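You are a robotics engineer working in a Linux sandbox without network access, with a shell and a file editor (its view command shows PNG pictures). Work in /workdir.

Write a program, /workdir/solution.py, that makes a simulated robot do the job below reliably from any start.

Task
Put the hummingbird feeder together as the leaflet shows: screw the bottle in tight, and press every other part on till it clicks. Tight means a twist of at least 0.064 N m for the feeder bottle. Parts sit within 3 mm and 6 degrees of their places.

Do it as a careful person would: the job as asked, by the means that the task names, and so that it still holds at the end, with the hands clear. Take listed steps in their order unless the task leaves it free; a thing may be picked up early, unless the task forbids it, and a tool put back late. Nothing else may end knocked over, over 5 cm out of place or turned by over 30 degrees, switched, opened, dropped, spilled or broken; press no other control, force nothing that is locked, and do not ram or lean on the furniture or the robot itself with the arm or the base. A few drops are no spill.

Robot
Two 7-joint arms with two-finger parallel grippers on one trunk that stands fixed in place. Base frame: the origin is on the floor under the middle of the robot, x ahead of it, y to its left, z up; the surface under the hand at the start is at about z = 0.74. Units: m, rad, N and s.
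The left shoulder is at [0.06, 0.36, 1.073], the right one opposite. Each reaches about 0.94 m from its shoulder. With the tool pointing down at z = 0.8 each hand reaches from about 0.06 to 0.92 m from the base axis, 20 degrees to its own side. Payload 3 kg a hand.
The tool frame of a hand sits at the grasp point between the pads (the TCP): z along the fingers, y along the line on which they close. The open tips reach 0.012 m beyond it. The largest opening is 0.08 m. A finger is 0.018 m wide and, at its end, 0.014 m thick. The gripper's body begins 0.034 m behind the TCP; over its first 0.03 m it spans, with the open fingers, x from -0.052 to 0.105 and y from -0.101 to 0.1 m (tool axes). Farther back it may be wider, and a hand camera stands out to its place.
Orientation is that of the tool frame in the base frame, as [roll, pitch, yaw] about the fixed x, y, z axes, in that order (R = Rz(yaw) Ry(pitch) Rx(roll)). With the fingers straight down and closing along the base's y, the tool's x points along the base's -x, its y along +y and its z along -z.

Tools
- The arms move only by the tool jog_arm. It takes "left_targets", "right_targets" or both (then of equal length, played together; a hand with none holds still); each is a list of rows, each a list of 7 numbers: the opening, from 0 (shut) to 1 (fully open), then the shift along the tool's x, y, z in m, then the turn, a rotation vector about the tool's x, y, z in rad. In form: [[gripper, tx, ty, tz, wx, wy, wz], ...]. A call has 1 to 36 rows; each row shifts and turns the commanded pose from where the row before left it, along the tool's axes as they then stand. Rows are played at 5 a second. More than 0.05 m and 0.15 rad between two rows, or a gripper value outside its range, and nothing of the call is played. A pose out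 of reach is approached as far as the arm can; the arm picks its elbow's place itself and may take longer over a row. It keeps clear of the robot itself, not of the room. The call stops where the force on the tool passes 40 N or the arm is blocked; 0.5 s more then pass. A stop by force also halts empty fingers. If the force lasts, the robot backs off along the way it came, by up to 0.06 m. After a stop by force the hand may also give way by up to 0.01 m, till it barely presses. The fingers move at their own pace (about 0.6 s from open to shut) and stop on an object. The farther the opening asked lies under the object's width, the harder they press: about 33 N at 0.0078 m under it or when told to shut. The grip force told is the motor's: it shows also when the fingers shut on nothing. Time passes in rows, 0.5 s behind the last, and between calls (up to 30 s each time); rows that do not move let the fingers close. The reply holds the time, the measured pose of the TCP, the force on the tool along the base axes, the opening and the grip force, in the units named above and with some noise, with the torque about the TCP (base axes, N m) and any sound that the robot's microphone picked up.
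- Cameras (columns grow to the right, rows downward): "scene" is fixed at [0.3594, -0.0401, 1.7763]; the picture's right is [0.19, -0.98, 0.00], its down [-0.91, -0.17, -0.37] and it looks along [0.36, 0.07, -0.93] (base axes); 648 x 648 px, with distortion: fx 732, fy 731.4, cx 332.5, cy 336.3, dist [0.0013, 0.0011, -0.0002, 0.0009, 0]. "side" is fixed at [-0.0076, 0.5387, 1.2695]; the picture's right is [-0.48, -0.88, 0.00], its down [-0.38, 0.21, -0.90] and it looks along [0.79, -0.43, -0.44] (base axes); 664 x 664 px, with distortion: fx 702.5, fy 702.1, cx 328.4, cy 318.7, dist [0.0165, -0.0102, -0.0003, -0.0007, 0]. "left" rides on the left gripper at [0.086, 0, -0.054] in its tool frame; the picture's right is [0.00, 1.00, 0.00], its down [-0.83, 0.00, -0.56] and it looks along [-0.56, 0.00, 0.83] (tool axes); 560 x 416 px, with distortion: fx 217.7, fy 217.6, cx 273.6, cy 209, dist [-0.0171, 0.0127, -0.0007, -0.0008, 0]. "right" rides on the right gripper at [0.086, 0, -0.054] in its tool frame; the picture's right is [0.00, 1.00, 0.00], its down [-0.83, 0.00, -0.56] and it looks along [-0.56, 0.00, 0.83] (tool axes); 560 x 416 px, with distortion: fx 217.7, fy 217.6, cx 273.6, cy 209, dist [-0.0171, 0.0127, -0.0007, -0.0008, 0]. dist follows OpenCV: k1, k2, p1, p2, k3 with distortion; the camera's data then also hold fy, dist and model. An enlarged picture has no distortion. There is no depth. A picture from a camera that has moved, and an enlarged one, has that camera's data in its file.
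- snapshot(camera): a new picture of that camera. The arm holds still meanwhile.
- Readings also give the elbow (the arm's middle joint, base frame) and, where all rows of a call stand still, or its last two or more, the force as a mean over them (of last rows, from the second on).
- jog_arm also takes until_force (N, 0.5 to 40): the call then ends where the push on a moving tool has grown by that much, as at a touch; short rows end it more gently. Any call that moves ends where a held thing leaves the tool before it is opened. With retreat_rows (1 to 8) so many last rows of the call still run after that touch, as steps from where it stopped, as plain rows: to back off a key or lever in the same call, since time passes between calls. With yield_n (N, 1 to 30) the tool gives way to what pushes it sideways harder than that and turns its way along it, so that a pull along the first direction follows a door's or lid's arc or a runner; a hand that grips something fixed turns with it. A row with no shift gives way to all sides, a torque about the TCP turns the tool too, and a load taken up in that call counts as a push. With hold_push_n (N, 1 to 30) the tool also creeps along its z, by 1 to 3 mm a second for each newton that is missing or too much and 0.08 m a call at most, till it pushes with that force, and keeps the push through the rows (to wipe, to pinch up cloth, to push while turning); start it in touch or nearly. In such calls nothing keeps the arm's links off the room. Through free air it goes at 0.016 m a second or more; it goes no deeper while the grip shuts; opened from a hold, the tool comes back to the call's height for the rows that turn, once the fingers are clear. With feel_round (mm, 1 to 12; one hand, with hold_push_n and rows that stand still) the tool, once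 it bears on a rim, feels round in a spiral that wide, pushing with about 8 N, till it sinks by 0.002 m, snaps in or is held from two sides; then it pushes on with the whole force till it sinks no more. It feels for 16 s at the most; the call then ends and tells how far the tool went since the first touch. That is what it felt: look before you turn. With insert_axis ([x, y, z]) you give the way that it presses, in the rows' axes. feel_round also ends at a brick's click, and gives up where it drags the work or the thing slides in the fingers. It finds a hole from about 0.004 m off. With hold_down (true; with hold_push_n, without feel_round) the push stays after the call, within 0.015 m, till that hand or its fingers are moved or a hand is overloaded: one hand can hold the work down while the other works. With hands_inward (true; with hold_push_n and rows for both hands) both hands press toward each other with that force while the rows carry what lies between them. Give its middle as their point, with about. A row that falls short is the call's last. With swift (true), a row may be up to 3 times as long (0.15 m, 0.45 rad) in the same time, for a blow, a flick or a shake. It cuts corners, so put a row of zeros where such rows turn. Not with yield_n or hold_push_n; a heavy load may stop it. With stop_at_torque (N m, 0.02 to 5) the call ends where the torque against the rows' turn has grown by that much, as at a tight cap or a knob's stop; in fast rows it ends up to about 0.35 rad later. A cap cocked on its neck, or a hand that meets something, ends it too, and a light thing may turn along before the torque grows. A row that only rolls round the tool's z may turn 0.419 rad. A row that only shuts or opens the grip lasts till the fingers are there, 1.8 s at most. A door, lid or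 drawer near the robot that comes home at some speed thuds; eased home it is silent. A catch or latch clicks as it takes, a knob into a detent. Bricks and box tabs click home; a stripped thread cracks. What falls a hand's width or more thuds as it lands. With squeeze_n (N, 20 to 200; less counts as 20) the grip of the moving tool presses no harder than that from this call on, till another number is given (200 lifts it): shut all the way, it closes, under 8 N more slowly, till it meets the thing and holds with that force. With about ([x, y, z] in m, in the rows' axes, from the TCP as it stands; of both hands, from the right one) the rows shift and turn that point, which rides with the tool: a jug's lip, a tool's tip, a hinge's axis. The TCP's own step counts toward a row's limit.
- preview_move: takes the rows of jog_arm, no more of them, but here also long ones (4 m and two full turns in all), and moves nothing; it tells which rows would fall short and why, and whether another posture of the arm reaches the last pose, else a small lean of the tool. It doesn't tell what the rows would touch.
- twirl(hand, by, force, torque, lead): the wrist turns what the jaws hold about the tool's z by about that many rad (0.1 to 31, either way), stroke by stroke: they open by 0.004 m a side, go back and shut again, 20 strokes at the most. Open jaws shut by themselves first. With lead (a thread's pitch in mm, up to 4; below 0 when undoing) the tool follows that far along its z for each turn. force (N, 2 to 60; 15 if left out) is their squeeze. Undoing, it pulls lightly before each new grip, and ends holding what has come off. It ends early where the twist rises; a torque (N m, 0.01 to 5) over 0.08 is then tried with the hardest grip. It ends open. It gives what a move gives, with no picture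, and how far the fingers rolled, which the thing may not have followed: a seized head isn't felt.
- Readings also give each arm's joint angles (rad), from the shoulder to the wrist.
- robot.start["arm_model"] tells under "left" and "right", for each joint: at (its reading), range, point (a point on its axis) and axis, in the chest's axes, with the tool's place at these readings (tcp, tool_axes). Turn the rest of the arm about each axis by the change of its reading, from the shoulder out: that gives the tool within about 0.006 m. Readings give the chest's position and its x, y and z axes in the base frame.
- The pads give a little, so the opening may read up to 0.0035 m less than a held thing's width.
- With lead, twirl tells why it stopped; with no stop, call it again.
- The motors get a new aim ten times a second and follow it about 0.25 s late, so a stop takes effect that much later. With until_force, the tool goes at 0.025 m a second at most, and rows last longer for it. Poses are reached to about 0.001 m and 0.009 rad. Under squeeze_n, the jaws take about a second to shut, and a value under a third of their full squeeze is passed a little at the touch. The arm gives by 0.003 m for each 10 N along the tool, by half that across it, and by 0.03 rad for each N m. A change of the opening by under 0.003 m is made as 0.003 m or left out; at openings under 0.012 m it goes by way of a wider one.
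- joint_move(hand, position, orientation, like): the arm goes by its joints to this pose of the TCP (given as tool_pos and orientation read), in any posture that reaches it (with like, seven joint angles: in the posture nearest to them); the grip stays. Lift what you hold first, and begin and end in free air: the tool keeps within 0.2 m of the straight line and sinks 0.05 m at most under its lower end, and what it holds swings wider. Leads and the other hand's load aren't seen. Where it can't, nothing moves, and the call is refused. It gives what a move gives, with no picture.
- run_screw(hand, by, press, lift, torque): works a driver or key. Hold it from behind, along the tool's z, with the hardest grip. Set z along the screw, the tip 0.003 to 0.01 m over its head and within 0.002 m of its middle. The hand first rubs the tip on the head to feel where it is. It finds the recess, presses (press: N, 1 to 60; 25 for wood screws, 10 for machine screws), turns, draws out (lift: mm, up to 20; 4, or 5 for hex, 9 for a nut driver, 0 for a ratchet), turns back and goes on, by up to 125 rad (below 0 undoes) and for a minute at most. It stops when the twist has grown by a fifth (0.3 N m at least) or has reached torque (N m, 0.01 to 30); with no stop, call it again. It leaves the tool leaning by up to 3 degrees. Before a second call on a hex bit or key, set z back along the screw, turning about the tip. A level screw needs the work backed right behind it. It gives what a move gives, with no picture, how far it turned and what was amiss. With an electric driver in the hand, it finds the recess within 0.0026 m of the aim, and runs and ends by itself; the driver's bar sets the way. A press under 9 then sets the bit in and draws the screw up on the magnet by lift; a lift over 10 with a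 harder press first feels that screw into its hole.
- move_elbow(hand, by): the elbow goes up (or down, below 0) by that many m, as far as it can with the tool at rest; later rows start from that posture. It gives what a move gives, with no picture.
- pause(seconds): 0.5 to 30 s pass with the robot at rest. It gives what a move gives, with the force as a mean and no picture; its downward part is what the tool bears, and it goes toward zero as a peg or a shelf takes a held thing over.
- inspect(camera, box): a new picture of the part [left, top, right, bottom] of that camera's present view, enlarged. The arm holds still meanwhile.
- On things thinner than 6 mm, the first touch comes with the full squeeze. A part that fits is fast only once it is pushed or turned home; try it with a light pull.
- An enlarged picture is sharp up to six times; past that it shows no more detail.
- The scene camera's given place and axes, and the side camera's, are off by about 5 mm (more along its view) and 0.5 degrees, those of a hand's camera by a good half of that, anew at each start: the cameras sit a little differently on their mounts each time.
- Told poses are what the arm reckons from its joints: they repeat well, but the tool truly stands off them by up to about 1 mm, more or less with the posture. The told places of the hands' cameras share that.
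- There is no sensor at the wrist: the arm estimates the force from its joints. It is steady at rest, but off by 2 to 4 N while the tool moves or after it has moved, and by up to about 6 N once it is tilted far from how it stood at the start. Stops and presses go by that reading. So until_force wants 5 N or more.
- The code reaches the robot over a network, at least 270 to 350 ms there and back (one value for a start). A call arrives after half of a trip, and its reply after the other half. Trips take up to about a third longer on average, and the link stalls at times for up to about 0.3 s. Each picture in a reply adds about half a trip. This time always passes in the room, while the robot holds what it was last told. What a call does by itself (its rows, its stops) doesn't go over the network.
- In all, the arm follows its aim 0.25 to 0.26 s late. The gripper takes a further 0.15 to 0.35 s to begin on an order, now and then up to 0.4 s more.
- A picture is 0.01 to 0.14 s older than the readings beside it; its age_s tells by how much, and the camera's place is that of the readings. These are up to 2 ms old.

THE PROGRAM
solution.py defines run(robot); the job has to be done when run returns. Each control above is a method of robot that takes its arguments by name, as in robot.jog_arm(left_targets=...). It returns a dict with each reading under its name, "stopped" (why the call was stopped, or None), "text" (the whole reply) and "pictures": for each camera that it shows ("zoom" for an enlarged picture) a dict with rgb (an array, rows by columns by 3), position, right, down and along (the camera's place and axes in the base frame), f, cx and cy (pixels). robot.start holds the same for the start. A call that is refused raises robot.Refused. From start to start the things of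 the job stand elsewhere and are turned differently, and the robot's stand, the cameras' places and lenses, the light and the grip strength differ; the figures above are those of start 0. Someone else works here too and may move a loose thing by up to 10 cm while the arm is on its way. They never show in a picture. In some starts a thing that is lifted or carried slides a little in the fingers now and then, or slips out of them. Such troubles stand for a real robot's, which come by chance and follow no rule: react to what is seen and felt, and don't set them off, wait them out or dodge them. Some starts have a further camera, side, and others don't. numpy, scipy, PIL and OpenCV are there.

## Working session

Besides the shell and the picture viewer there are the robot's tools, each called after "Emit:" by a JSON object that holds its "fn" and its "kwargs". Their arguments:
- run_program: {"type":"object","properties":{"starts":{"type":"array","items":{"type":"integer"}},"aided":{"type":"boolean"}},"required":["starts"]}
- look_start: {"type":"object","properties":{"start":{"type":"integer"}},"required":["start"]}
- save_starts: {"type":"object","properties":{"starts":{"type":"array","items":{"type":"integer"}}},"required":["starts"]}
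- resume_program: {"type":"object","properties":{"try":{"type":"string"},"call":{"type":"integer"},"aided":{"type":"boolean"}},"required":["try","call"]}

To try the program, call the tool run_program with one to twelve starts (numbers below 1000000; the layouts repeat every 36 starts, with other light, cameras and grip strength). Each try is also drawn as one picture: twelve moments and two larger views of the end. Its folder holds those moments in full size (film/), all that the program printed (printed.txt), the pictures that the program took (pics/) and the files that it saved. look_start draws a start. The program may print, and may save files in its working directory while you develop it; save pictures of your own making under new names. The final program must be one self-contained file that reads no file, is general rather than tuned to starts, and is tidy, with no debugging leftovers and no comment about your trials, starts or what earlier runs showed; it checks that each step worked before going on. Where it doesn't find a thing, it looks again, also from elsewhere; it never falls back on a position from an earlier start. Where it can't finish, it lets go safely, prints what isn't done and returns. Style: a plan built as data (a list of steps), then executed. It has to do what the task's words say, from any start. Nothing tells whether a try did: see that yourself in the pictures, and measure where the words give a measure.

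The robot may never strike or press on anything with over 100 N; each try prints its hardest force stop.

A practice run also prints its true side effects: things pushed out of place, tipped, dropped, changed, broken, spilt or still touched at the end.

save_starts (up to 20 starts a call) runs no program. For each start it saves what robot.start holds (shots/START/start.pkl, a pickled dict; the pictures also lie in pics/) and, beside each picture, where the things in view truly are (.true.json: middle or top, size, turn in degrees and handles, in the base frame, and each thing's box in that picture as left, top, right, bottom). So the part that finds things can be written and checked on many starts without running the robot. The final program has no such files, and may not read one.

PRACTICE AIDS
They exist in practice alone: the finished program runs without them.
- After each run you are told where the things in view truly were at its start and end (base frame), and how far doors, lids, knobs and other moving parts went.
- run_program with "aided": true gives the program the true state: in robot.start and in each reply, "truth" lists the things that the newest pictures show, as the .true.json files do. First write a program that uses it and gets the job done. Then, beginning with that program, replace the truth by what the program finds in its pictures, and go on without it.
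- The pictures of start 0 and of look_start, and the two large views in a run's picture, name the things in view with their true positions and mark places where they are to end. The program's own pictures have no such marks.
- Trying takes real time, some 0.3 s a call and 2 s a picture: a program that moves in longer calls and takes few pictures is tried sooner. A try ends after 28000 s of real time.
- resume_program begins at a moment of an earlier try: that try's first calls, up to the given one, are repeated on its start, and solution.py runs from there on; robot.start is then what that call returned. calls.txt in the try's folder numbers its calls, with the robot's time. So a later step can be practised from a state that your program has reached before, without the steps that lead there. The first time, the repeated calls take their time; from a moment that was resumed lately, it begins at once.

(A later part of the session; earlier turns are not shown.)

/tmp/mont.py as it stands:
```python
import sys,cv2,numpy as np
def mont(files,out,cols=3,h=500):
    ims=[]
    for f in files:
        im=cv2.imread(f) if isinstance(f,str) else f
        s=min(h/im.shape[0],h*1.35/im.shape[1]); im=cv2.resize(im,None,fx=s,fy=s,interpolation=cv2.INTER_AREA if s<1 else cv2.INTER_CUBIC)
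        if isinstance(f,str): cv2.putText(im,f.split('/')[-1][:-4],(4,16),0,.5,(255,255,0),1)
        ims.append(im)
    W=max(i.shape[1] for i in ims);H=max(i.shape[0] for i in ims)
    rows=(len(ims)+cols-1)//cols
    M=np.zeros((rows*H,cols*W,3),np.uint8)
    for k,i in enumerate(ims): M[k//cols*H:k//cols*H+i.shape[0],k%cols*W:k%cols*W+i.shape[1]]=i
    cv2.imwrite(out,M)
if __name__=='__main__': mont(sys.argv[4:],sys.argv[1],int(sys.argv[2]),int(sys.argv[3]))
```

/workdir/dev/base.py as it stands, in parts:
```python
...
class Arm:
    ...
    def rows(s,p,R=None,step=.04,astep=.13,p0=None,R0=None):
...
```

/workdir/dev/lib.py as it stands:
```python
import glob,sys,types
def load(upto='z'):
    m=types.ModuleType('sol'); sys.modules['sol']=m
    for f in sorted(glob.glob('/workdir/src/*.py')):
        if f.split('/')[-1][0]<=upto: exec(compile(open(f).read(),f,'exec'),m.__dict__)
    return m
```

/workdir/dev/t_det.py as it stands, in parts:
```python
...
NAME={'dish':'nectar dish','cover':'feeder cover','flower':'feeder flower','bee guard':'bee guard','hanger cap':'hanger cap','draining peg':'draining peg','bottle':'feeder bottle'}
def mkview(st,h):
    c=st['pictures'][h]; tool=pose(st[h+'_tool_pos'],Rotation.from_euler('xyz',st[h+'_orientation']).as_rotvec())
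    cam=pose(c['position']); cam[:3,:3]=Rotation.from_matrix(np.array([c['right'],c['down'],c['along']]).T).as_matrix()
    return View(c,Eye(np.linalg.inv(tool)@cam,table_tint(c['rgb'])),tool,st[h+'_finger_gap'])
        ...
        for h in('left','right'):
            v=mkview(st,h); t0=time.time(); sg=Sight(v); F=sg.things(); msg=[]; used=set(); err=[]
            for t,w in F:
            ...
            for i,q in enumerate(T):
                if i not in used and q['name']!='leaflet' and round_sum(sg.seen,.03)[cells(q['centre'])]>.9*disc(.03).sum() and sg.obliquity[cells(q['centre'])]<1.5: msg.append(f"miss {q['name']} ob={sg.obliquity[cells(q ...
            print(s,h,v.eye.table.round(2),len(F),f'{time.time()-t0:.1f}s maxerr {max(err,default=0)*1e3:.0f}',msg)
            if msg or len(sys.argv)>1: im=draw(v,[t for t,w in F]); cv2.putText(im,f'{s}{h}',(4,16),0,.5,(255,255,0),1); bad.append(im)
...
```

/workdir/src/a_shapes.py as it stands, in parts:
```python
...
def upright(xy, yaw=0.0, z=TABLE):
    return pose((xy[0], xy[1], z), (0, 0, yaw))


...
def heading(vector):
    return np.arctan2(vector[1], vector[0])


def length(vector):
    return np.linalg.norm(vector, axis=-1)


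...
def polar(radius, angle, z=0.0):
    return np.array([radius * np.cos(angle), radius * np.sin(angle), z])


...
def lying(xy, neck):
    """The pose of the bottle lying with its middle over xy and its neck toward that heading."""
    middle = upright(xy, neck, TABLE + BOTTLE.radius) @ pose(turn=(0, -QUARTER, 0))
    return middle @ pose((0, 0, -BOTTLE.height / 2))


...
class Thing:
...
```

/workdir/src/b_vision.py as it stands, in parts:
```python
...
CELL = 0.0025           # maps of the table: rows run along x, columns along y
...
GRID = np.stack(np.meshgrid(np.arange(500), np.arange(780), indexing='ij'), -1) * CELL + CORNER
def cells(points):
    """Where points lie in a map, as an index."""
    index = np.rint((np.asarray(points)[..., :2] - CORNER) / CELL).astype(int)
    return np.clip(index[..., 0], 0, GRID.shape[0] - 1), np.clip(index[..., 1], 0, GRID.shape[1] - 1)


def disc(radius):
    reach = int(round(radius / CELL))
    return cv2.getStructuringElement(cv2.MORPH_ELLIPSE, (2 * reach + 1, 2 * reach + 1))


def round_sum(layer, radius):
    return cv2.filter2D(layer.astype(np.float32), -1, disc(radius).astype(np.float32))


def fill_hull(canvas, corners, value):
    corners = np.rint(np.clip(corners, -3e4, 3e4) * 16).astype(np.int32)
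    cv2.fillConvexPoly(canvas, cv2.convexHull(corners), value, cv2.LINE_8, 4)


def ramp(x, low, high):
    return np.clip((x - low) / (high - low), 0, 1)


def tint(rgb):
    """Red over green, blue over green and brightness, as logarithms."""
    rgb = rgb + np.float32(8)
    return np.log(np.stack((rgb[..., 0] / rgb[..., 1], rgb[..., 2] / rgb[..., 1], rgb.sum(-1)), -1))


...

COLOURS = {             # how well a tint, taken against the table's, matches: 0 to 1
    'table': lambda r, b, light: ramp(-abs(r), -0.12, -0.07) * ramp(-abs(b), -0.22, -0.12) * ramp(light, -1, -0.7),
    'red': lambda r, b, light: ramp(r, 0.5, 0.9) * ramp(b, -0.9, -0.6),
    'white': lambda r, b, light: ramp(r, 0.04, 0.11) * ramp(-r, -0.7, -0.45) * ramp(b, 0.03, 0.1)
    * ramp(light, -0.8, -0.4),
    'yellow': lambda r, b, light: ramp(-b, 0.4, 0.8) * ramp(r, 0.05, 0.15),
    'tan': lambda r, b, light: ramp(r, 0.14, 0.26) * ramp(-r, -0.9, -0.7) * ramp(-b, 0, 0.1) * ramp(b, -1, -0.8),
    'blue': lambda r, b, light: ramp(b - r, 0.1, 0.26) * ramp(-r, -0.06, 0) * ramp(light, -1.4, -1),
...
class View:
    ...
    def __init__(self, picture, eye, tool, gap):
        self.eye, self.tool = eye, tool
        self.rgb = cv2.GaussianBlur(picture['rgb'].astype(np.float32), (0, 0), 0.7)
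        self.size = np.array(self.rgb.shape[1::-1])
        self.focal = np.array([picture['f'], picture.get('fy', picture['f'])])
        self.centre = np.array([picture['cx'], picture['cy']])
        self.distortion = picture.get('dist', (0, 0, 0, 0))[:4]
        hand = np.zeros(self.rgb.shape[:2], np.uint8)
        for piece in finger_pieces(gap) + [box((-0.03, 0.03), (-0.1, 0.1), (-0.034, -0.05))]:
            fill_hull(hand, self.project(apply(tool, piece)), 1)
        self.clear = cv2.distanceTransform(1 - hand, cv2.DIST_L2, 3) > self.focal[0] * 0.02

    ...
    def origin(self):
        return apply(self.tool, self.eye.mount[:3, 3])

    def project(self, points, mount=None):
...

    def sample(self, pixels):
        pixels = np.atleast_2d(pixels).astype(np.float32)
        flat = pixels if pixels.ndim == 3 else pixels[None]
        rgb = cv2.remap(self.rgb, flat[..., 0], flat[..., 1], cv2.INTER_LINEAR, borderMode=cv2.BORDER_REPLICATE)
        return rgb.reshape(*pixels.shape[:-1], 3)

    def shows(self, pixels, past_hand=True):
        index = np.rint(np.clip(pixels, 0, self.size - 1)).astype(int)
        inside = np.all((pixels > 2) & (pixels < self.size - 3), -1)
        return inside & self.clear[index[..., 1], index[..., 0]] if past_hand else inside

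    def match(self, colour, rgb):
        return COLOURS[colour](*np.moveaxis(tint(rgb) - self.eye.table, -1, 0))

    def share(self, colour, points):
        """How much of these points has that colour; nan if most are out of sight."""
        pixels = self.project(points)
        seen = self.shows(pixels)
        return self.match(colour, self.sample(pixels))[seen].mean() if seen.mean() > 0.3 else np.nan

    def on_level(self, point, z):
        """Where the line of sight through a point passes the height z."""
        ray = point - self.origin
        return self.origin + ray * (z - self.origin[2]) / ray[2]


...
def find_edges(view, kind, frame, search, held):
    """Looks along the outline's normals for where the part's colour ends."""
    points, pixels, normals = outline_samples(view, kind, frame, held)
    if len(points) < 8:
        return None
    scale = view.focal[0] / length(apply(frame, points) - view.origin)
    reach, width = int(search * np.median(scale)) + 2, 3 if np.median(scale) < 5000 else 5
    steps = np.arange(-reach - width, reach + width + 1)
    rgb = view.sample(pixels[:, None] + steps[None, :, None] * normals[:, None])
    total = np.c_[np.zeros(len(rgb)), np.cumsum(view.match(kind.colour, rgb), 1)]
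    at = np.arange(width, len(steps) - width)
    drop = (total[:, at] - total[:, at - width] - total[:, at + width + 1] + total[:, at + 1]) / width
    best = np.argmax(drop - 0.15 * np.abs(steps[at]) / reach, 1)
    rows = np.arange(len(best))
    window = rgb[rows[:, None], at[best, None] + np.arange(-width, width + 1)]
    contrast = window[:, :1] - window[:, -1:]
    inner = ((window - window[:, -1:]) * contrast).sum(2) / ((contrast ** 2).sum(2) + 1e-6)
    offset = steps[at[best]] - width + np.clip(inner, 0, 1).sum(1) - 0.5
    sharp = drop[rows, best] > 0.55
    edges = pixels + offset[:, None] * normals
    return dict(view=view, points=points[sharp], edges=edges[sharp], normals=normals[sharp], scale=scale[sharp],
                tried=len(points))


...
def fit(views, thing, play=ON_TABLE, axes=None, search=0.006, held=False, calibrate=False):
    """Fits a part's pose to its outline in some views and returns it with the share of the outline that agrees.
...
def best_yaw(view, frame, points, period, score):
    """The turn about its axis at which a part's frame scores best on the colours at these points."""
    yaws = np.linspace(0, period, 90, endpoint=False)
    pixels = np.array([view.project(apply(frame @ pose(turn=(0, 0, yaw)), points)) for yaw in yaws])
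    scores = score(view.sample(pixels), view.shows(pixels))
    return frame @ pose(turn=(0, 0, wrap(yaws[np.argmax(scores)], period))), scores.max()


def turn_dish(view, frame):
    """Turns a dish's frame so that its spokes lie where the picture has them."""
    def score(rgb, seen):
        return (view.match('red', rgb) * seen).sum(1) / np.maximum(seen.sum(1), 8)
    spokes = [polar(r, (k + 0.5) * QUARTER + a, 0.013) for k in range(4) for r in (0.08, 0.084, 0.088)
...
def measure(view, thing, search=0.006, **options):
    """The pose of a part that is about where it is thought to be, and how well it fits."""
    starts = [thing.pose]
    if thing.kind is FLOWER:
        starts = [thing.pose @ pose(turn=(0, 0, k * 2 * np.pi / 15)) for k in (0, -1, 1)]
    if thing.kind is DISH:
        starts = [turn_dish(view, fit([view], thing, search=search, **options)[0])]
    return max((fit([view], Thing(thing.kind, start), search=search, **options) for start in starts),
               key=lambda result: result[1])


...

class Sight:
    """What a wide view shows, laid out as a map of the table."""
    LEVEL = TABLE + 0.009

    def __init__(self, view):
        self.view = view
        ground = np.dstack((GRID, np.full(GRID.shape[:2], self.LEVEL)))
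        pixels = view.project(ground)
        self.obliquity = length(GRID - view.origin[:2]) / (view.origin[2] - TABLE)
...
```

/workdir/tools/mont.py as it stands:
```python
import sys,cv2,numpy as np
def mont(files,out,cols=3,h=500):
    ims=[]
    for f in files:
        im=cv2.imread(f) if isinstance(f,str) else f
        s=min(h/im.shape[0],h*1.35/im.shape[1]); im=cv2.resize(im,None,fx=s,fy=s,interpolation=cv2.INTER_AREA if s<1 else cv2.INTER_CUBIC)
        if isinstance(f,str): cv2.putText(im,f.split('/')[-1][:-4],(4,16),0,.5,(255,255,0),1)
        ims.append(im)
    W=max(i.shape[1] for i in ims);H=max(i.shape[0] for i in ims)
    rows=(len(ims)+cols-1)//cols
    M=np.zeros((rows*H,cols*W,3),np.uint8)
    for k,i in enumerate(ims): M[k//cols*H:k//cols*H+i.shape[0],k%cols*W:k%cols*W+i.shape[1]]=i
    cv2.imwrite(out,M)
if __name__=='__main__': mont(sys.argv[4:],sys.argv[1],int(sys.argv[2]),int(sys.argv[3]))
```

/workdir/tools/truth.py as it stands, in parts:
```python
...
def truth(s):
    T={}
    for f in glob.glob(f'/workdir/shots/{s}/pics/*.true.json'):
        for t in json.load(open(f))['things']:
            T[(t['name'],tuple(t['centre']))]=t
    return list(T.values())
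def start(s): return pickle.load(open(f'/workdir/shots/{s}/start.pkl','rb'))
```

```bash
cd /workdir && python3 - <<'E'
s=open('src/b_vision.py').read()
a=s.index('class Sight:')
s=s[:a]+'''PATTERNS = {            # rings round a part's middle: inner and outer radius, least and most of its colour
    DISH: ((0.0, 0.065, 0.45, 1), (0.095, 0.1, 0.55, 1), (0.108, 0.12, 0, 0.3)),
    COVER: ((0.025, 0.072, 0.75, 1), (0.08, 0.1, 0, 0.25)),
    PEG: ((0.0, 0.038, 0.55, 1), (0.048, 0.06, 0, 0.25)),
    CAP: ((0.0, 0.018, 0.6, 1), (0.029, 0.04, 0, 0.3)),
    FLOWER: ((0.0, 0.014, 0.55, 1), (0.025, 0.036, 0, 0.2)),
    GUARD: ((0.0, 0.008, 0.45, 1), (0.018, 0.028, 0, 0.2)),
}


def largest_patch(mask):
    _, labels, stats, _ = cv2.connectedComponentsWithStats(mask.astype(np.uint8))
    return labels == 1 + np.argmax(np.r_[stats[1:, cv2.CC_STAT_AREA], 0])


def convex_patch(mask):
    hull = np.zeros(mask.shape, np.uint8)
    if mask.any():
        fill_hull(hull, np.argwhere(mask)[:, ::-1], 1)
    return hull > 0


def room_inside(mask):
    """For each cell, how far it is to the rim of the mask."""
    return cv2.distanceTransform(mask.astype(np.uint8), cv2.DIST_L2, 5) * CELL


class Sight:
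    """What a wide view shows, laid out as a map of the table."""
    LEVEL = TABLE + 0.009

    def __init__(self, view):
        self.view = view
        pixels = view.project(np.dstack((GRID, np.full(GRID.shape[:2], self.LEVEL))))
        self.obliquity = length(GRID - view.origin[:2]) / (view.origin[2] - TABLE)
        self.seen = view.shows(pixels) & (self.obliquity < 2.2)
        tints = np.moveaxis(tint(view.sample(pixels)) - view.eye.table, -1, 0)
        self.layers = {name: colour(*tints) * self.seen for name, colour in COLOURS.items()}
        self.bare = self.layers['table'] > 0.5

    def band(self, colour, inner, outer):
        """The share of a colour in a ring round each cell, and the share of that ring that is in sight."""
        ring = (length(np.moveaxis(np.indices(disc(outer).shape), 0, -1) - len(disc(outer)) // 2) * CELL)
        ring = ((ring >= inner) & (ring <= outer)).astype(np.float32)
        seen, coloured = (cv2.filter2D(x.astype(np.float32), -1, ring / ring.sum())
                          for x in (self.seen, self.layers[colour]))
        return np.clip(coloured / np.maximum(seen, 0.05), 0, 1), seen

    def peaks(self, kind):
        """Where the colours lie as they do round a part of this kind."""
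        small = kind.radius < 0.03
        good, score = self.obliquity < 1.5, 0
        for inner, outer, least, most in PATTERNS[kind]:
            share, seen = self.band(kind.colour, inner, outer)
            good &= (share >= least) & (share <= most) & (seen > (0.75 if small else 0.4))
            score = score + (share if least else -share)
        good &= self.band('table', inner, outer)[0] > 0.3
        if small:
            _, labels, stats, _ = cv2.connectedComponentsWithStats((self.layers[kind.colour] > 0.4).astype(np.uint8))
            spans = np.r_[0, stats[1:, 2:4].max(1)] * CELL
            good &= (cv2.dilate(spans[labels], disc(0.005)) < 0.09) | (kind is CAP)
        score = cv2.GaussianBlur(score, (0, 0), 1)
        good &= score >= cv2.dilate(score, disc(min(kind.radius, 0.02)))
        return GRID[good][np.argsort(-score[good])]

    def bottles(self):
        """For each patch that may be the lying bottle, some poses to try."""
        blue = cv2.morphologyEx((self.layers['blue'] > 0.5).astype(np.uint8), cv2.MORPH_CLOSE, disc(0.008))
        count, labels = cv2.connectedComponents(cv2.morphologyEx(blue, cv2.MORPH_OPEN, disc(0.008)))
        for label in range(1, count):
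            patch = GRID[labels == label]
            if 0.003 < len(patch) * CELL ** 2 < 0.025:
                middle = self.view.on_level(np.r_[patch.mean(0), self.LEVEL], TABLE + BOTTLE.radius)
                axis = heading(np.linalg.eigh(np.cov(patch.T))[1][:, 1])
                yield [Thing(BOTTLE, lying(middle + polar(0.012, axis + end), axis + end + skew))
                       for end in (0, np.pi) for skew in (0, -0.2, 0.2)]

    def things(self, kinds=KINDS):
        """The parts that this view shows on the table, the larger first."""
        found = []
        for kind in sorted(kinds, key=lambda k: -k.radius):
            guesses = self.bottles() if kind is BOTTLE else ([Thing(kind, upright(xy))] for xy in self.peaks(kind))
            for options in guesses:
                if any(length(options[0].xy - other.xy) < other.kind.radius for other in found):
                    continue
                frame, support = options[0].pose, 1
                if kind not in (FLOWER, GUARD):
                    fits = [measure(self.view, option, 0.016 if kind is BOTTLE else 0.006) for option in options]
                    frame, support = max(fits, key=lambda result: result[1])
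                if support > 0.45:
                    found.append(Thing(kind, frame))
        return found
'''
s=s.replace("""def round_sum(layer, radius):
    return cv2.filter2D(layer.astype(np.float32), -1, disc(radius).astype(np.float32))


""","")
s=s.replace("ramp(-b, 0.4, 0.8) * ramp(r, 0.05, 0.15)","ramp(-b, 0.6, 1.0) * ramp(r, 0.05, 0.15)")
s=s.replace("""        starts = [turn_dish(view, fit([view], thing, search=search, **options)[0])]""","""        starts = [turn_dish(view, thing.pose)]""")
open('src/b_vision.py','w').write(s)
t=open('dev/t_det.py').read()
t=t.replace("F=sg.things();","tab=room_inside(convex_patch(largest_patch(cv2.morphologyEx(sg.bare.astype(np.uint8),cv2.MORPH_OPEN,disc(.01))))); F=[(t,1) for t in sg.things() if tab[cells(t.xy)]>.015];")
t=t.replace("round_sum(sg.seen,.03)[cells(q['centre'])]>.9*disc(.03).sum()","room_inside(sg.seen)[cells(q['centre'])]>.03")
t=t.replace("            print(s,h,v.eye","            if msg: print(s,h,v.eye")
open('dev/t_det.py','w').write(t)
E
python3 dev/t_det.py
```

```text
2 left [-0.13 -0.32  6.1 ] 11 0.7s maxerr 6 ['FALSE bee guard [ 0.582 -0.228] 1.00']
5 right [-0.14 -0.32  6.47] 10 0.7s maxerr 6 ['miss feeder flower ob=1.2']
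6 right [-0.13 -0.3   5.97] 10 0.8s maxerr 9 ['miss feeder cover ob=1.4']
10 right [-0.2  -0.25  6.04] 10 0.9s maxerr 8 ['miss bee guard ob=1.1']
18 right [-0.09 -0.35  6.07] 9 0.8s maxerr 4 ['miss hanger cap ob=0.9']
19 right [-0.2  -0.23  6.14] 9 0.8s maxerr 10 ['miss bee guard ob=0.9']
21 left [-0.18 -0.28  6.07] 7 0.8s maxerr 8 ['miss feeder bottle ob=0.9']
22 left [-0.18 -0.2   6.09] 8 0.8s maxerr 3 ['FALSE bee guard [ 0.66  -0.245] 1.00', 'miss feeder bottle ob=1.0']
24 right [-0.14 -0.27  6.16] 9 0.8s maxerr 8 ['miss draining peg ob=0.7']
25 right [-0.11 -0.32  5.99] 7 0.8s maxerr 5 ['miss bee guard ob=0.8']
29 right [-0.12 -0.34  6.05] 8 0.8s maxerr 12 ['miss draining peg ob=0.8']
32 right [-0.14 -0.27  6.1 ] 10 0.7s maxerr 8 ['miss bee guard ob=0.4']
34 left [-0.2  -0.24  6.24] 12 0.7s maxerr 7 ['FALSE draining peg [ 0.833 -0.15 ] 1.00']
34 right [-0.16 -0.27  6.07] 9 0.7s maxerr 8 ['FALSE draining peg [ 0.827 -0.153] 1.00']
```

View /tmp/a.png

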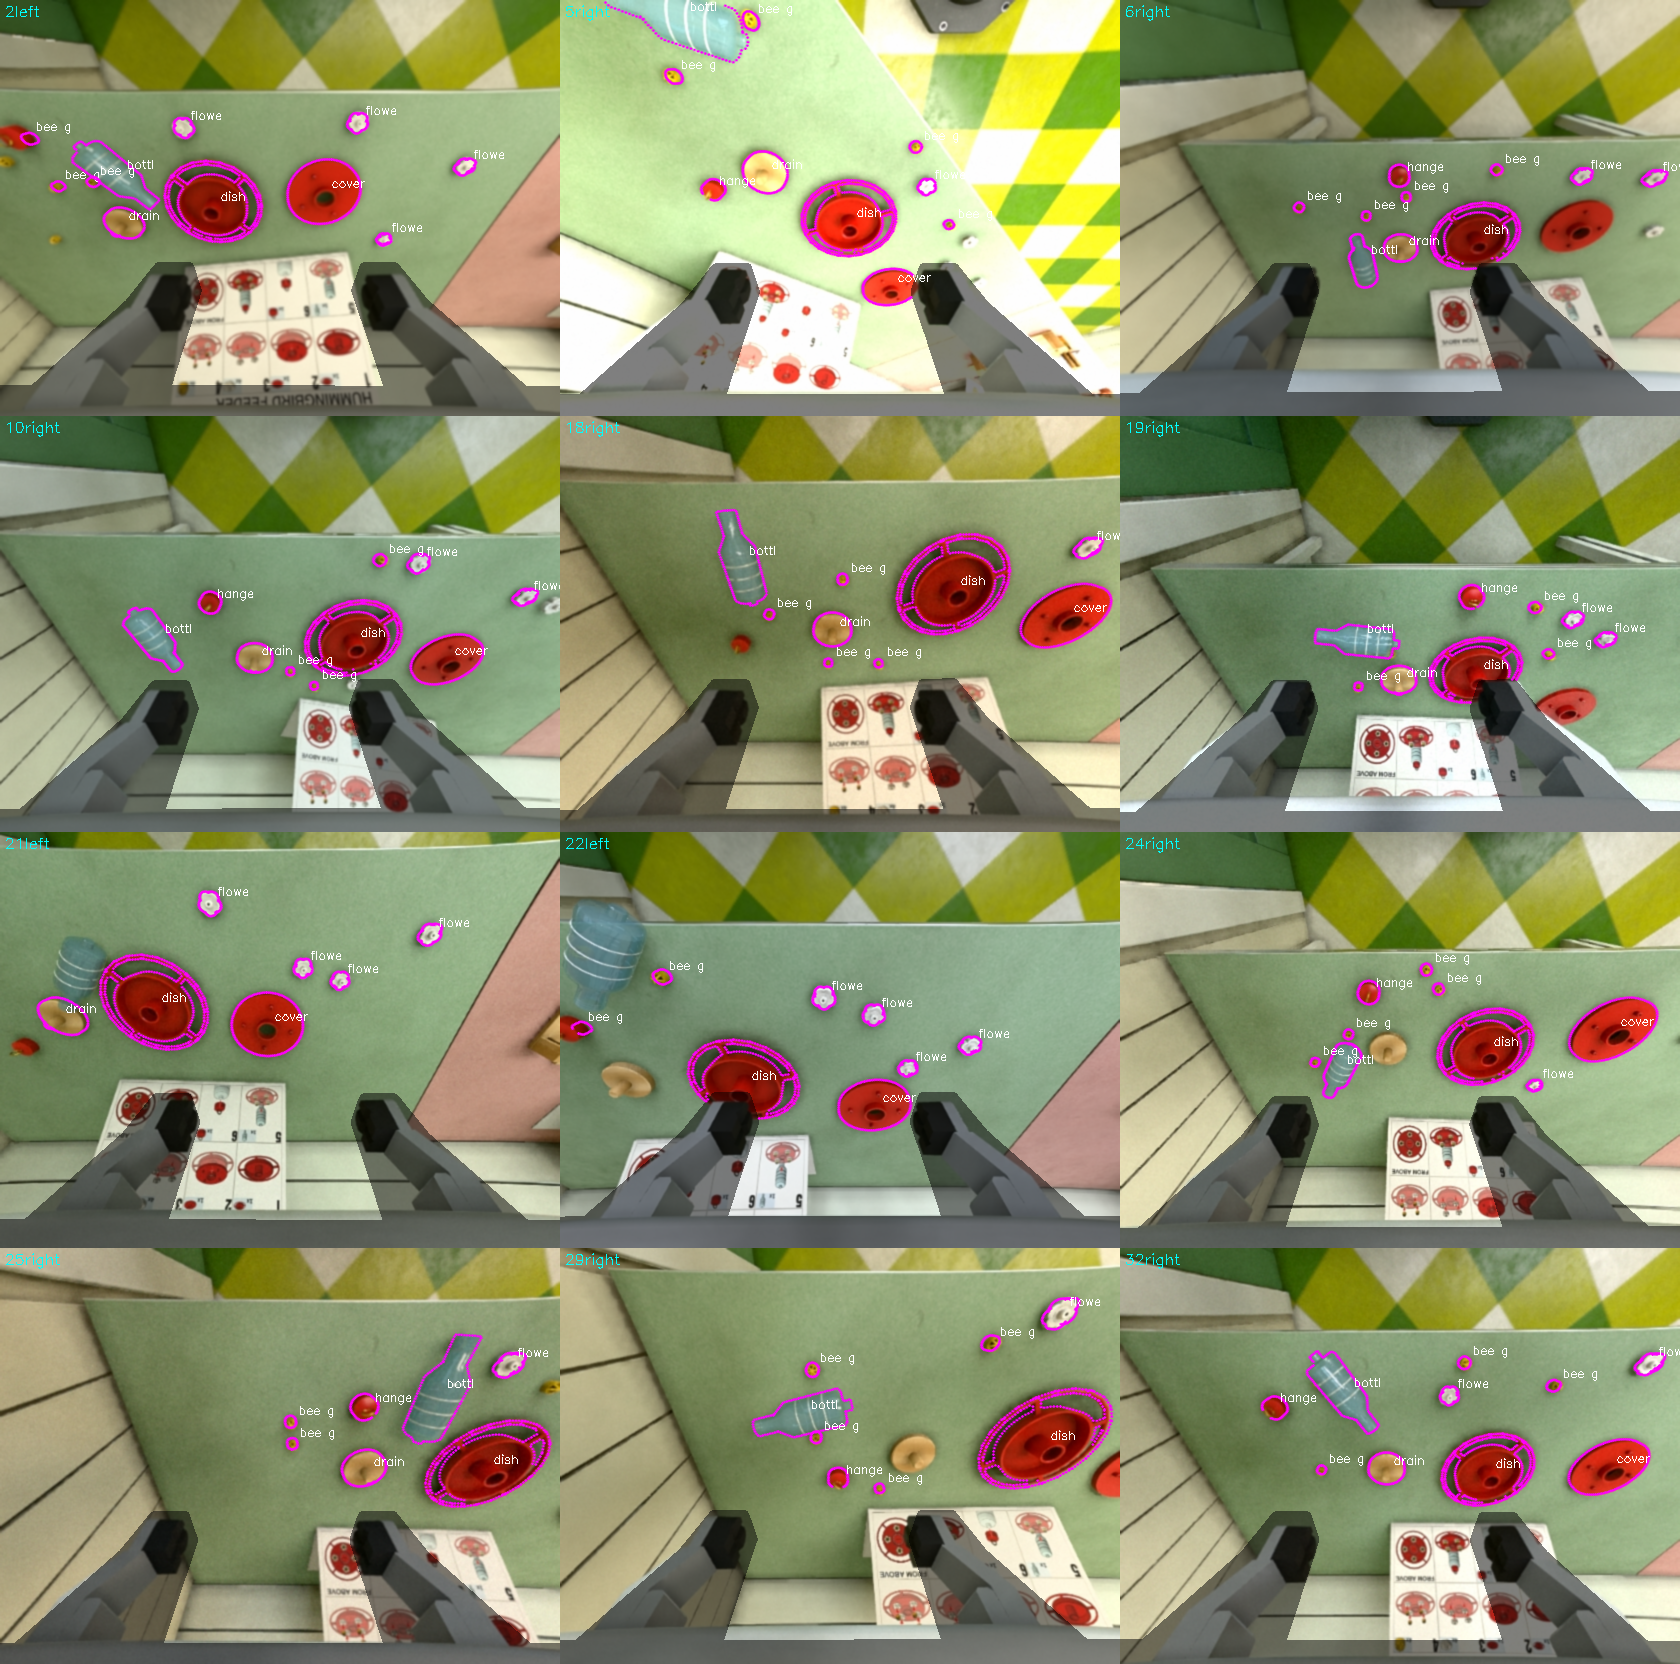

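```bash
cd /workdir && cat > /tmp/d.py <<'E'
import sys; sys.path[:0]=['/workdir/dev']
from t_det import *
for s,h,k in ((24,'right',PEG),(29,'right',PEG),(22,'left',PEG),(18,'right',CAP),(5,'right',FLOWER),(6,'right',COVER),(21,'left',BOTTLE)):
    v=mkview(start(s),h); sg=Sight(v)
    for q in truth(s):
        if q['name']!=NAME[k.name]: continue
        c=cells(q['centre'])
        if k is not BOTTLE:
            print(s,k.name,[(round(float(sg.band(k.colour,a,b)[0][c]),2),round(float(sg.band(k.colour,a,b)[1][c]),2)) for a,b,_,_ in PATTERNS[k]],sg.band('table',*PATTERNS[k][-1][:2])[0][c],measure(v,Thing(k,upright(q['centre'])))[1],(tint(v.sample(v.project(np.array([q['centre']])+[.0,.01,0])))-v.eye.table).round(2),sg.obliquity[c])
        else:
            for o in sg.bottles(): print([round(measure(v,t,.016)[1],2) for t in o],[t.xy for t in o],q)
# tint statistics per kind
st={}
for s in range(36):
    for h in('left','right'):
        v=mkview(start(s),h)
        for q in truth(s):
            if q['name'] in('draining peg',):
                P=np.array([polar(.03,a,0) for a in np.arange(8)*np.pi/4])+[*q['centre'][:2],.754]; px=v.project(P)
                if v.shows(px).all(): st.setdefault(q['name'],[]).append(tint(v.sample(px))-v.eye.table)
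for k in st: print(k,np.percentile(np.vstack(st[k]),[1,5,25,50,75,95,99],axis=0).round(2).T)
E
python3 /tmp/d.py
```

```text
24 draining peg [(0.99, 1.0), (0.0, 1.0)] 0.9673128 0.0 [[ 0.34 -0.15  0.03]] 0.7276833634932386
29 draining peg [(0.93, 1.0), (0.02, 1.0)] 0.89039063 1.0 [[ 0.34 -0.14  0.16]] 0.7859343993581414
22 draining peg [(1.0, 1.0), (0.11, 1.0)] 0.8076877 0.9696969696969697 [[ 0.44 -0.57 -0.51]] 1.5910848924675518
18 hanger cap [(0.55, 1.0), (0.0, 1.0)] 0.20357168 0.7272727272727273 [[ 1.56 -0.85 -0.7 ]] 0.9448962589318343
5 flower [(1.0, 1.0), (0.32, 1.0)] 0.80475676 0.4791666666666667 [[0.14 0.31 0.2 ]] 1.2218463055888
5 flower [(1.0, 1.0), (0.0, 1.0)] 1.0 0.9375 [[0.14 0.32 0.2 ]] 0.7020851878277939
5 flower [(1.0, 0.99), (0.8, 0.64)] 0.2463025 0.21212121212121213 [[0.14 0.31 0.2 ]] 1.6529628037425679
5 flower [(0.0, 0.0), (0.35, 0.37)] 0.74928993 0.8333333333333334 [[0.14 0.31 0.2 ]] 1.3541535604467512
6 cover [(0.94, 1.0), (0.05, 1.0)] 0.8564877 1.0 [[ 1.26 -0.31 -1.65]] 1.3501554978549997
[np.float64(0.31), np.float64(0.31), np.float64(0.19), np.float64(0.44), np.float64(0.42), np.float64(0.42)] [array([ 0.66595131, -0.11688668]), array([ 0.66595131, -0.11688668]), array([ 0.66595131, -0.11688668]), array([ 0.68416783, -0.13251224]), array([ 0.68416783, -0.13251224]), array([ 0.68416783, -0.13251224])] {'name': 'feeder bottle', 'centre': [0.682, -0.136, 0.768], 'size': [0.056, 0.056, 0.153], 'yaw': -130.0, 'tilt': 90, 'foot_top_z': [0.733, 0.803], 'box': [52, 104, 107, 181]}
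draining peg [[ 0.16  0.27  0.34  0.36  0.37  0.4   0.41]
 [-0.41 -0.34 -0.26 -0.22 -0.17 -0.13 -0.09]
 [-0.26 -0.19 -0.08 -0.    0.07  0.16  0.2 ]]
```

```bash
cd /workdir && python3 - <<'E'
s=open('src/b_vision.py').read()
s=s.replace('''COLOURS = {''','''def against_table(rgb, table):
    """The tints of a picture, taken against the table's as the light changes slowly across it."""
    tints = tint(rgb) - table.astype(np.float32)
    coarse = cv2.resize(tints, None, fx=0.25, fy=0.25, interpolation=cv2.INTER_AREA)
    drift = np.zeros_like(coarse)
    for _ in range(5):
        alike = np.all(np.abs(coarse - drift) < (0.06, 0.1, 0.5), -1, keepdims=True).astype(np.float32)
        blurred = cv2.GaussianBlur(np.dstack((coarse * alike, alike)), (0, 0), 5)
        drift = np.clip(blurred[..., :3] / (blurred[..., 3:] + 0.003), (-0.15, -0.25, -0.5), (0.15, 0.25, 0.3))
    return tints - cv2.resize(drift.astype(np.float32), rgb.shape[1::-1])


COLOURS = {''')
s=s.replace("""        self.size = np.array""","""        self.tints = against_table(self.rgb, eye.table)
        self.size = np.array""")
a=s.index("    def sample(self"); b=s.index("    def shows(")
s=s[:a]+s[b:]
s=s.replace('''    def match(self, colour, rgb):
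        return COLOURS[colour](*np.moveaxis(tint(rgb) - self.eye.table, -1, 0))
''','''    def match(self, colour, pixels):
        return COLOURS[colour](*np.moveaxis(sample(self.tints, pixels), -1, 0))
''')
s=s.replace("self.match(colour, self.sample(pixels))[seen]","self.match(colour, pixels)[seen]")
s=s.replace('''def ramp(x, low, high):''','''def sample(image, pixels):
    spots = pixels.astype(np.float32).reshape(len(pixels), -1, 2)
    values = cv2.remap(image, spots[..., 0], spots[..., 1], cv2.INTER_LINEAR, borderMode=cv2.BORDER_REPLICATE)
    return values.reshape(*pixels.shape[:-1], 3)


def ramp(x, low, high):''')
s=s.replace("""    rgb = view.sample(pixels[:, None] + steps[None, :, None] * normals[:, None])
    total = np.c_[np.zeros(len(rgb)), np.cumsum(view.match(kind.colour, rgb), 1)]""","""    lines = pixels[:, None] + steps[None, :, None] * normals[:, None]
    total = np.c_[np.zeros(len(lines)), np.cumsum(view.match(kind.colour, lines), 1)]""")
s=s.replace("window = rgb[rows[:, None], at[best, None] + np.arange(-width, width + 1)]","window = sample(view.rgb, lines[rows[:, None], at[best, None] + np.arange(-width, width + 1)])")
s=s.replace("score(view.sample(pixels), view.shows(pixels))","score(pixels, view.shows(pixels))")
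s=s.replace("""    def score(rgb, seen):
        return (view.match('red', rgb)""","""    def score(pixels, seen):
        return (view.match('red', pixels)""")
s=s.replace("""    def score(rgb, seen):
        red = np.log(rgb[..., 0] + 8).reshape(len(rgb), 4, -1)""","""    def score(pixels, seen):
        red = np.log(sample(view.rgb, pixels)[..., 0] + 8).reshape(len(pixels), 4, -1)""")
s=s.replace("np.moveaxis(tint(view.sample(pixels)) - view.eye.table, -1, 0)","np.moveaxis(sample(view.tints, pixels), -1, 0)")
s=s.replace("ramp(r, 0.5, 0.9) * ramp(b, -0.9, -0.6)","ramp(r, 0.5, 0.9) * ramp(r + b, -0.2, 0.2)")
s=s.replace("ramp(-b, 0, 0.1) * ramp(b, -1, -0.8)","ramp(-b, -0.08, 0.04) * ramp(b, -1, -0.8)")
open('src/b_vision.py','w').write(s)
E
python3 dev/t_det.py; cat > /tmp/d.py <<'E'
import sys; sys.path[:0]=['/workdir/dev']
from t_det import *
ims=[]
for s,h in ((24,'right'),(18,'right'),(5,'right')):
    v=mkview(start(s),h); px=np.moveaxis(np.indices(v.size),0,-1).transpose(1,0,2).astype(float)
    im=np.zeros(v.rgb.shape)
    for c,col in (('table',(0,90,0)),('red',(0,0,255)),('white',(255,255,255)),('yellow',(0,255,255)),('tan',(0,110,200)),('blue',(255,100,0))): im+=v.match(c,px)[...,None]*col
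    ims+=[v.rgb[:,:,::-1].astype(np.uint8).copy(),np.clip(im,0,255).astype(np.uint8)]
mont(ims,'/tmp/a.png',2,500)
E
python3 /tmp/d.py
```

```text
3 left [-0.09 -0.35  6.04] 10 0.8s maxerr 15 ['FALSE bee guard [ 0.59 -0.18] 1.00']
5 right [-0.14 -0.32  6.47] 9 0.9s maxerr 6 ['miss feeder flower ob=1.2', 'miss draining peg ob=0.6']
10 right [-0.2  -0.25  6.04] 10 0.9s maxerr 8 ['miss bee guard ob=1.1']
19 right [-0.2  -0.23  6.14] 9 0.7s maxerr 10 ['miss bee guard ob=0.9']
22 left [-0.18 -0.2   6.09] 7 0.7s maxerr 3 ['miss feeder bottle ob=1.0']
23 right [-0.14 -0.32  5.98] 9 0.7s maxerr 9 ['miss draining peg ob=0.6']
25 right [-0.11 -0.32  5.99] 7 0.7s maxerr 5 ['miss bee guard ob=0.8']
32 right [-0.14 -0.27  6.1 ] 10 0.7s maxerr 8 ['miss bee guard ob=0.4']
34 left [-0.2  -0.24  6.24] 12 0.7s maxerr 8 ['FALSE draining peg [ 0.833 -0.149] 1.00']
34 right [-0.16 -0.27  6.07] 9 0.8s maxerr 8 ['FALSE draining peg [ 0.828 -0.153] 1.00']
```

View /tmp/a.png

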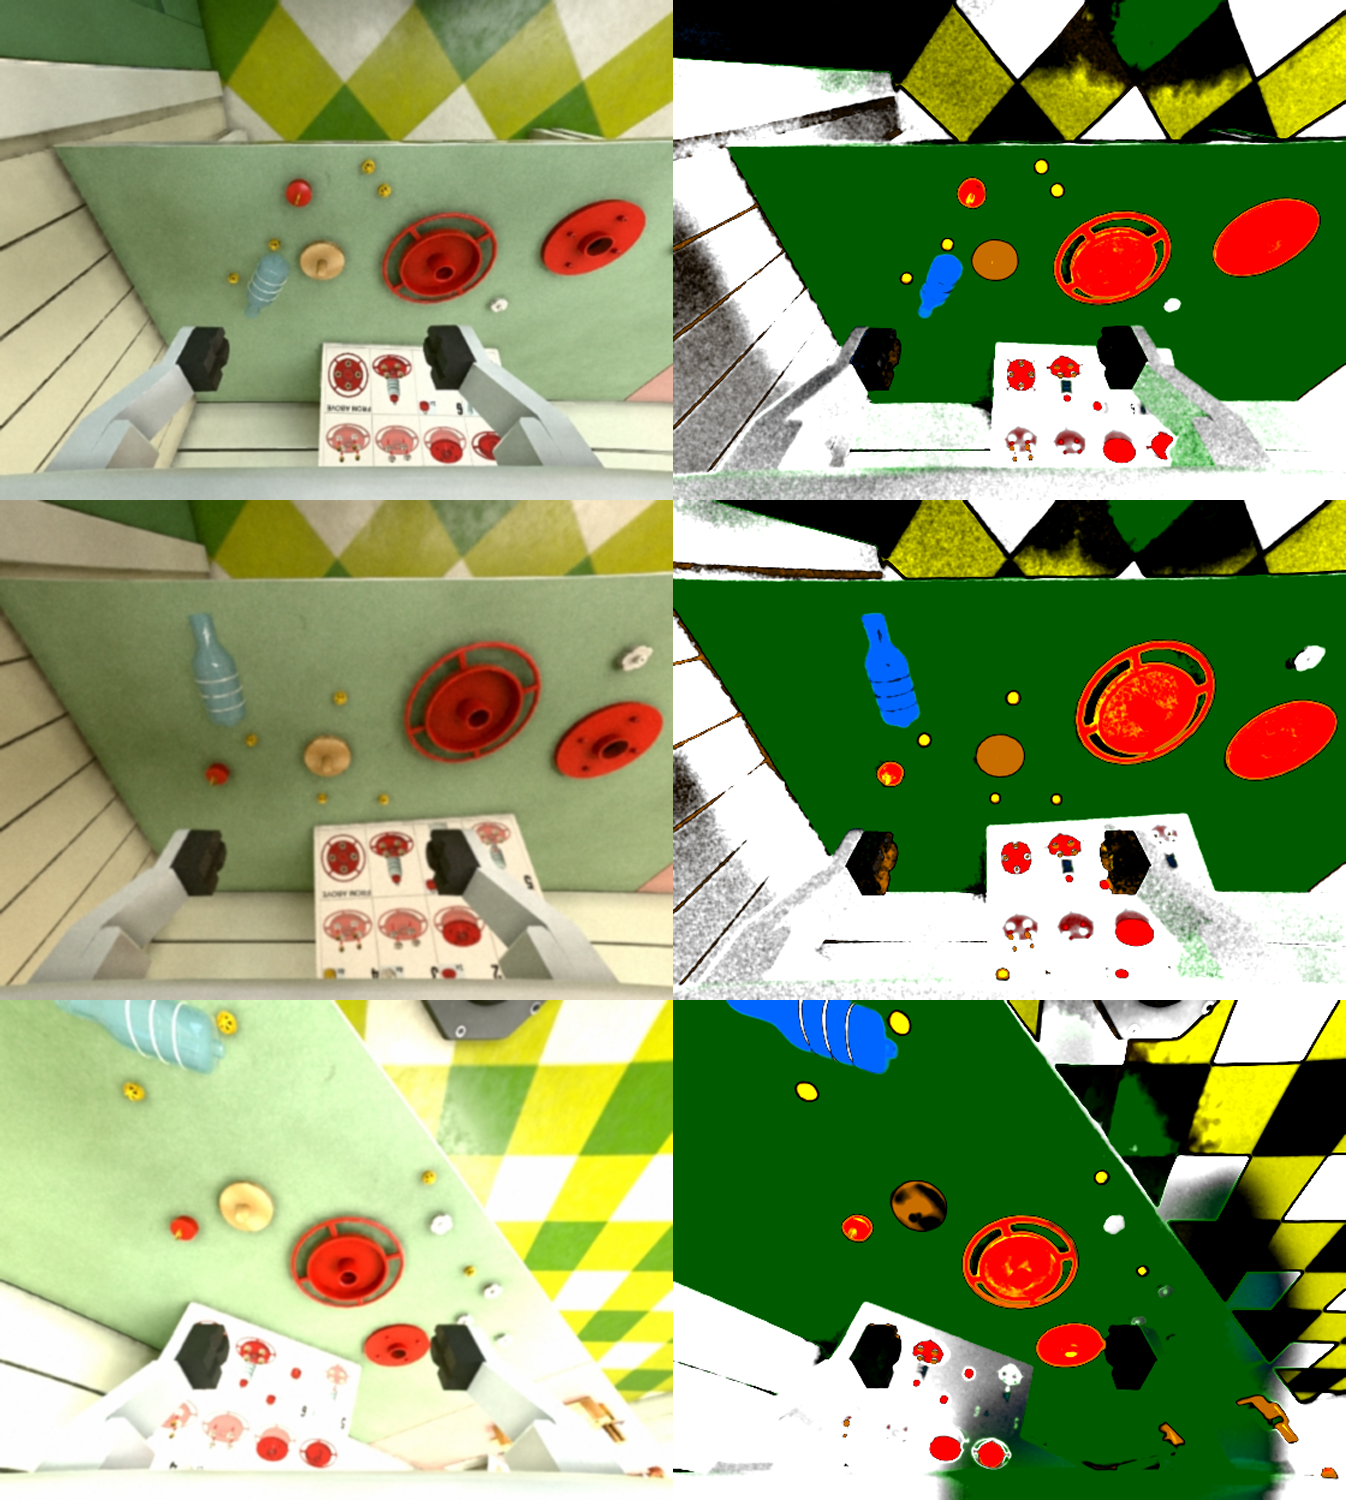

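```bash
cd /workdir && python3 - <<'E'
s=open('src/b_vision.py').read()
s=s.replace("""    drift = np.zeros_like(coarse)
""","""    usable = cv2.resize(rgb, coarse.shape[1::-1], interpolation=cv2.INTER_AREA)[..., ::2].max(-1) < 235
    drift = np.zeros_like(coarse)
""")
s=s.replace("""alike = np.all(np.abs(coarse - drift) < (0.06, 0.1, 0.5), -1, keepdims=True).astype(np.float32)""","""alike = (usable & np.all(np.abs(coarse - drift) < (0.06, 0.1, 0.5), -1))[..., None].astype(np.float32)""")
s=s.replace("ramp(r, 0.14, 0.26) * ramp(-r, -0.9, -0.7)","ramp(r, 0.1, 0.2) * ramp(-r, -0.9, -0.7)")
open('src/b_vision.py','w').write(s)
E
cat > /tmp/d.py <<'E'
import sys; sys.path[:0]=['/workdir/dev']
from t_det import *
for s,h,k in ((23,'right',PEG),(5,'right',PEG)):
    v=mkview(start(s),h); sg=Sight(v)
    for q in truth(s):
        if q['name']!=NAME[k.name]: continue
        c=cells(q['centre']); print(sg.peaks(k),q['centre'])
        print(s,k.name,[(round(float(sg.band(k.colour,a,b)[0][c]),2),round(float(sg.band(k.colour,a,b)[1][c]),2)) for a,b,_,_ in PATTERNS[k]])
        for xy in sg.peaks(k):
            e=find_edges(v,k,upright(xy),.006,False); print(e['tried'],len(e['points']),e['normals'][:30].round(1).tolist()); print(measure(v,Thing(k,upright(xy))))
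E
python3 /tmp/d.py
```

```text
[[ 0.7725 -0.185 ]] [0.772, -0.179, 0.761]
23 draining peg [(1.0, 1.0), (0.02, 1.0)]
89 89 [[1.0, 0.0], [1.0, 0.1], [1.0, 0.2], [1.0, 0.3], [0.9, 0.4], [0.9, 0.4], [0.9, 0.5], [0.8, 0.6], [0.8, 0.7], [0.7, 0.7], [0.7, 0.7], [0.6, 0.8], [0.6, 0.8], [0.5, 0.8], [0.5, 0.9], [0.4, 0.9], [0.3, 0.9], [0.3, 1.0], [0.2, 1.0], [0.2, 1.0], [0.1, 1.0], [0.1, 1.0], [0.0, 1.0], [-0.0, 1.0], [-0.1, 1.0], [-0.1, 1.0], [-0.2, 1.0], [-0.3, 1.0], [-0.4, 0.9], [-0.4, 0.9]]
(array([[ 8.68270710e-01, -4.96090594e-01,  3.12033377e-04,
         7.73423518e-01],
       [ 4.96090556e-01,  8.68270766e-01,  1.93789828e-04,
        -1.81815934e-01],
       [-3.67066770e-04, -1.34652201e-05,  9.99999933e-01,
         7.39952069e-01],
       [ 0.00000000e+00,  0.00000000e+00,  0.00000000e+00,
         1.00000000e+00]]), np.float64(0.30337078651685395))
[[ 0.485 -0.605]] [0.49, -0.601, 0.761]
5 draining peg [(0.73, 1.0), (0.0, 1.0)]
91 74 [[0.9, 0.4], [0.9, 0.4], [0.9, 0.4], [0.9, 0.5], [0.0, 1.0], [-0.0, 1.0], [-0.1, 1.0], [-0.1, 1.0], [-0.2, 1.0], [-0.2, 1.0], [-0.3, 1.0], [-0.3, 0.9], [-0.4, 0.9], [-0.4, 0.9], [-0.5, 0.8], [-0.6, 0.8], [-0.6, 0.8], [-0.7, 0.8], [-0.7, 0.7], [-0.7, 0.7], [-0.8, 0.6], [-0.8, 0.6], [-0.8, 0.6], [-0.9, 0.5], [-0.9, 0.5], [-0.9, 0.4], [-0.9, 0.3], [-1.0, 0.3], [-1.0, 0.2], [-1.0, 0.2]]
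(array([[ 9.96504033e-01, -8.35416184e-02,  7.14275055e-04,
         4.90354763e-01],
       [ 8.35422819e-02,  9.96503775e-01, -9.55920924e-04,
        -6.01633986e-01],
       [-6.31918608e-04,  1.01225122e-03,  9.99999288e-01,
         7.39760705e-01],
       [ 0.00000000e+00,  0.00000000e+00,  0.00000000e+00,
         1.00000000e+00]]), np.float64(0.7666666666666667))
```

```bash
cd /workdir && grep -h -i "heard" runs/*/printed.txt | cut -c1-420 | head -8; grep -h -i -o "stop=[^[]*" runs/*/printed.txt | sort | uniq -c | sort -rn | head -12; cat runs/006_start1/calls.txt | tail -5 | cut -c1-300; sed -n 1,40p dev/e7.py; python3 -c "
import pickle;print(pickle.load(open('shots/0/start.pkl','rb'))['text'])"
```

```text
[35.5] cover push 26 left p=[0.7399 0.0751 0.7825] rpy=[-3.14   0.009 -3.14 ] f=[-6.5  5.1 23.6] t=[-0.17  0.13  0.  ] gap=0.0432 gf=30.9 stop= ['heard: snap']
[173.0] flower push 10 left p=[0.6998 0.0507 0.781 ] rpy=[-3.141  0.     3.131] f=[-2.4  0.2 10.1] t=[ 0.12 -0.07  0.03] gap=0.0298 gf=32.2 stop= ['heard: snap']
[31.5] cover push 24 right p=[ 0.7132 -0.1607  0.7831] rpy=[-3.141  0.007 -2.646] f=[-7.1 -2.9 22.2] t=[ 0.05 -0.05  0.04] gap=0.0432 gf=32.0 stop= ['heard: snap']
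    129 stop= 
     23 stop=None pics=
      3 stop=stopped in row 5 (left hand): the force on the tool changed by as much as was asked; the c 
      1 stop=stopped in row 9 (right hand): the torque grew by the amount asked; the commanded pose is  
      1 stop=stopped in row 8 (left hand): the force on the tool changed by as much as was asked; the c 
      1 stop=stopped in row 3 (right hand): the arm was blocked; the commanded pose is now the measured 
      1 stop=stopped in row 15 (right hand): the force on the tool changed by as much as was asked; the 
      1 stop=stopped in row 12 (right hand): the force on the tool changed by as much as was asked; the 
      1 stop=stopped in row 11 (right hand): the force on the tool changed by as much as was asked; the 
      1 stop=stopped in row 11 (left hand): the force on the tool changed by as much as was asked; the commanded pose now lies on the row's line, as far along as the tool got pics=
      1 stop=stopped in row 11 (left hand): the force on the tool changed by as much as was asked; the  
162 216.0 s jog_arm
163 217.5 s jog_arm
164 218.8 s jog_arm
165 219.2 s snapshot
166 219.7 s inspect
def run(robot):
    A=Arm(robot,'right'); A.take(robot.pause(seconds=.5)); A.g=0
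    def state():
        r=robot.snapshot(camera='right'); b=find(r,'feeder bottle')[0]; d=find(r,'nectar dish')[0]
        print('    ',b['foot_top_z'],b['yaw'],d['centre'],d['yaw'],'rel',(b['yaw']-d['yaw'])%360,A.r['right_joint angles'][6])
    def turn(a,step,**k):
        n=int(np.ceil(abs(a)/step)); A.jog([[A.g,0,0,0,0,0,a/n]]*n,**k)
    A.jog([[0,0,0,-.002,0,0,0]]*6); A.show('unload')
    A.grip(.85); turn(-3.3,.4); goto(A,[.716,-.159,.893]); A.grip(0); state()
    for i in range(7):
        turn(.25,.05,hold_push_n=4); A.show('turn'); state()
    for f in (4,8,8,12,12,18,18,24,24,30,30):
        A.still(5,hold_push_n=f)
        turn(.25,.05,hold_push_n=f); A.show(f'turn {f}'); state()
time: 0.0
left_tool_pos: [0.5781, 0.3561, 1.0582]
left_orientation: [3.142, 0.0, 3.14]
left_ft_force: [0.0, 0.0, 0.0]
left_wrist_torque: [0.0, 0.0, 0.0]
left_finger_gap: 0.08
left_grasp_force: 0.1
left_joint angles: [0.01, -0.073, -0.003, 2.19, 0.0, 1.025, 0.007]
left_elbow: [0.1192, 0.36, 1.3941]
right_tool_pos: [0.5794, -0.2601, 1.032]
right_orientation: [3.141, 0.0, -3.142]
right_ft_force: [0.0, 0.0, 0.0]
right_wrist_torque: [0.0, 0.0, 0.0]
right_finger_gap: 0.08
right_grasp_force: 0.1
right_joint angles: [0.11, -0.014, 0.08, 2.19, 0.002, 0.963, 0.19]
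right_elbow: [0.137, -0.3449, 1.39]
chest position: [-0.0001, 0.0001, 1.0732]
chest axes: [[1.0, -0.0004, 0.0], [0.0004, 1.0, 0.0], [0.0, 0.0, 1.0]]
```

```bash
cd /workdir && ls runs/003_start0/pics/*.png runs/004_start1/pics/*.png; python3 tools/mont.py /tmp/a.png 4 380 runs/003_start0/pics/*zoom.png
```

```text
runs/003_start0/pics/000_left.png
runs/003_start0/pics/000_right.png
runs/003_start0/pics/000_scene.png
runs/003_start0/pics/000_side.png
runs/003_start0/pics/001_zoom.png
runs/003_start0/pics/002_zoom.png
runs/003_start0/pics/003_zoom.png
runs/003_start0/pics/004_zoom.png
runs/003_start0/pics/005_zoom.png
runs/003_start0/pics/006_zoom.png
runs/003_start0/pics/007_zoom.png
runs/003_start0/pics/008_zoom.png
runs/003_start0/pics/009_zoom.png
runs/003_start0/pics/010_zoom.png
runs/003_start0/pics/012_zoom.png
runs/003_start0/pics/013_zoom.png
runs/003_start0/pics/014_zoom.png
runs/003_start0/pics/015_zoom.png
runs/003_start0/pics/016_zoom.png
runs/003_start0/pics/017_zoom.png
runs/004_start1/pics/000_left.png
runs/004_start1/pics/000_right.png
runs/004_start1/pics/000_scene.png
runs/004_start1/pics/000_side.png
runs/004_start1/pics/017_left.png
runs/004_start1/pics/018_zoom.png
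runs/004_start1/pics/022_left.png
runs/004_start1/pics/029_left.png
runs/004_start1/pics/030_zoom.png
runs/004_start1/pics/032_zoom.png
runs/004_start1/pics/042_zoom.png
runs/004_start1/pics/043_left.png
```

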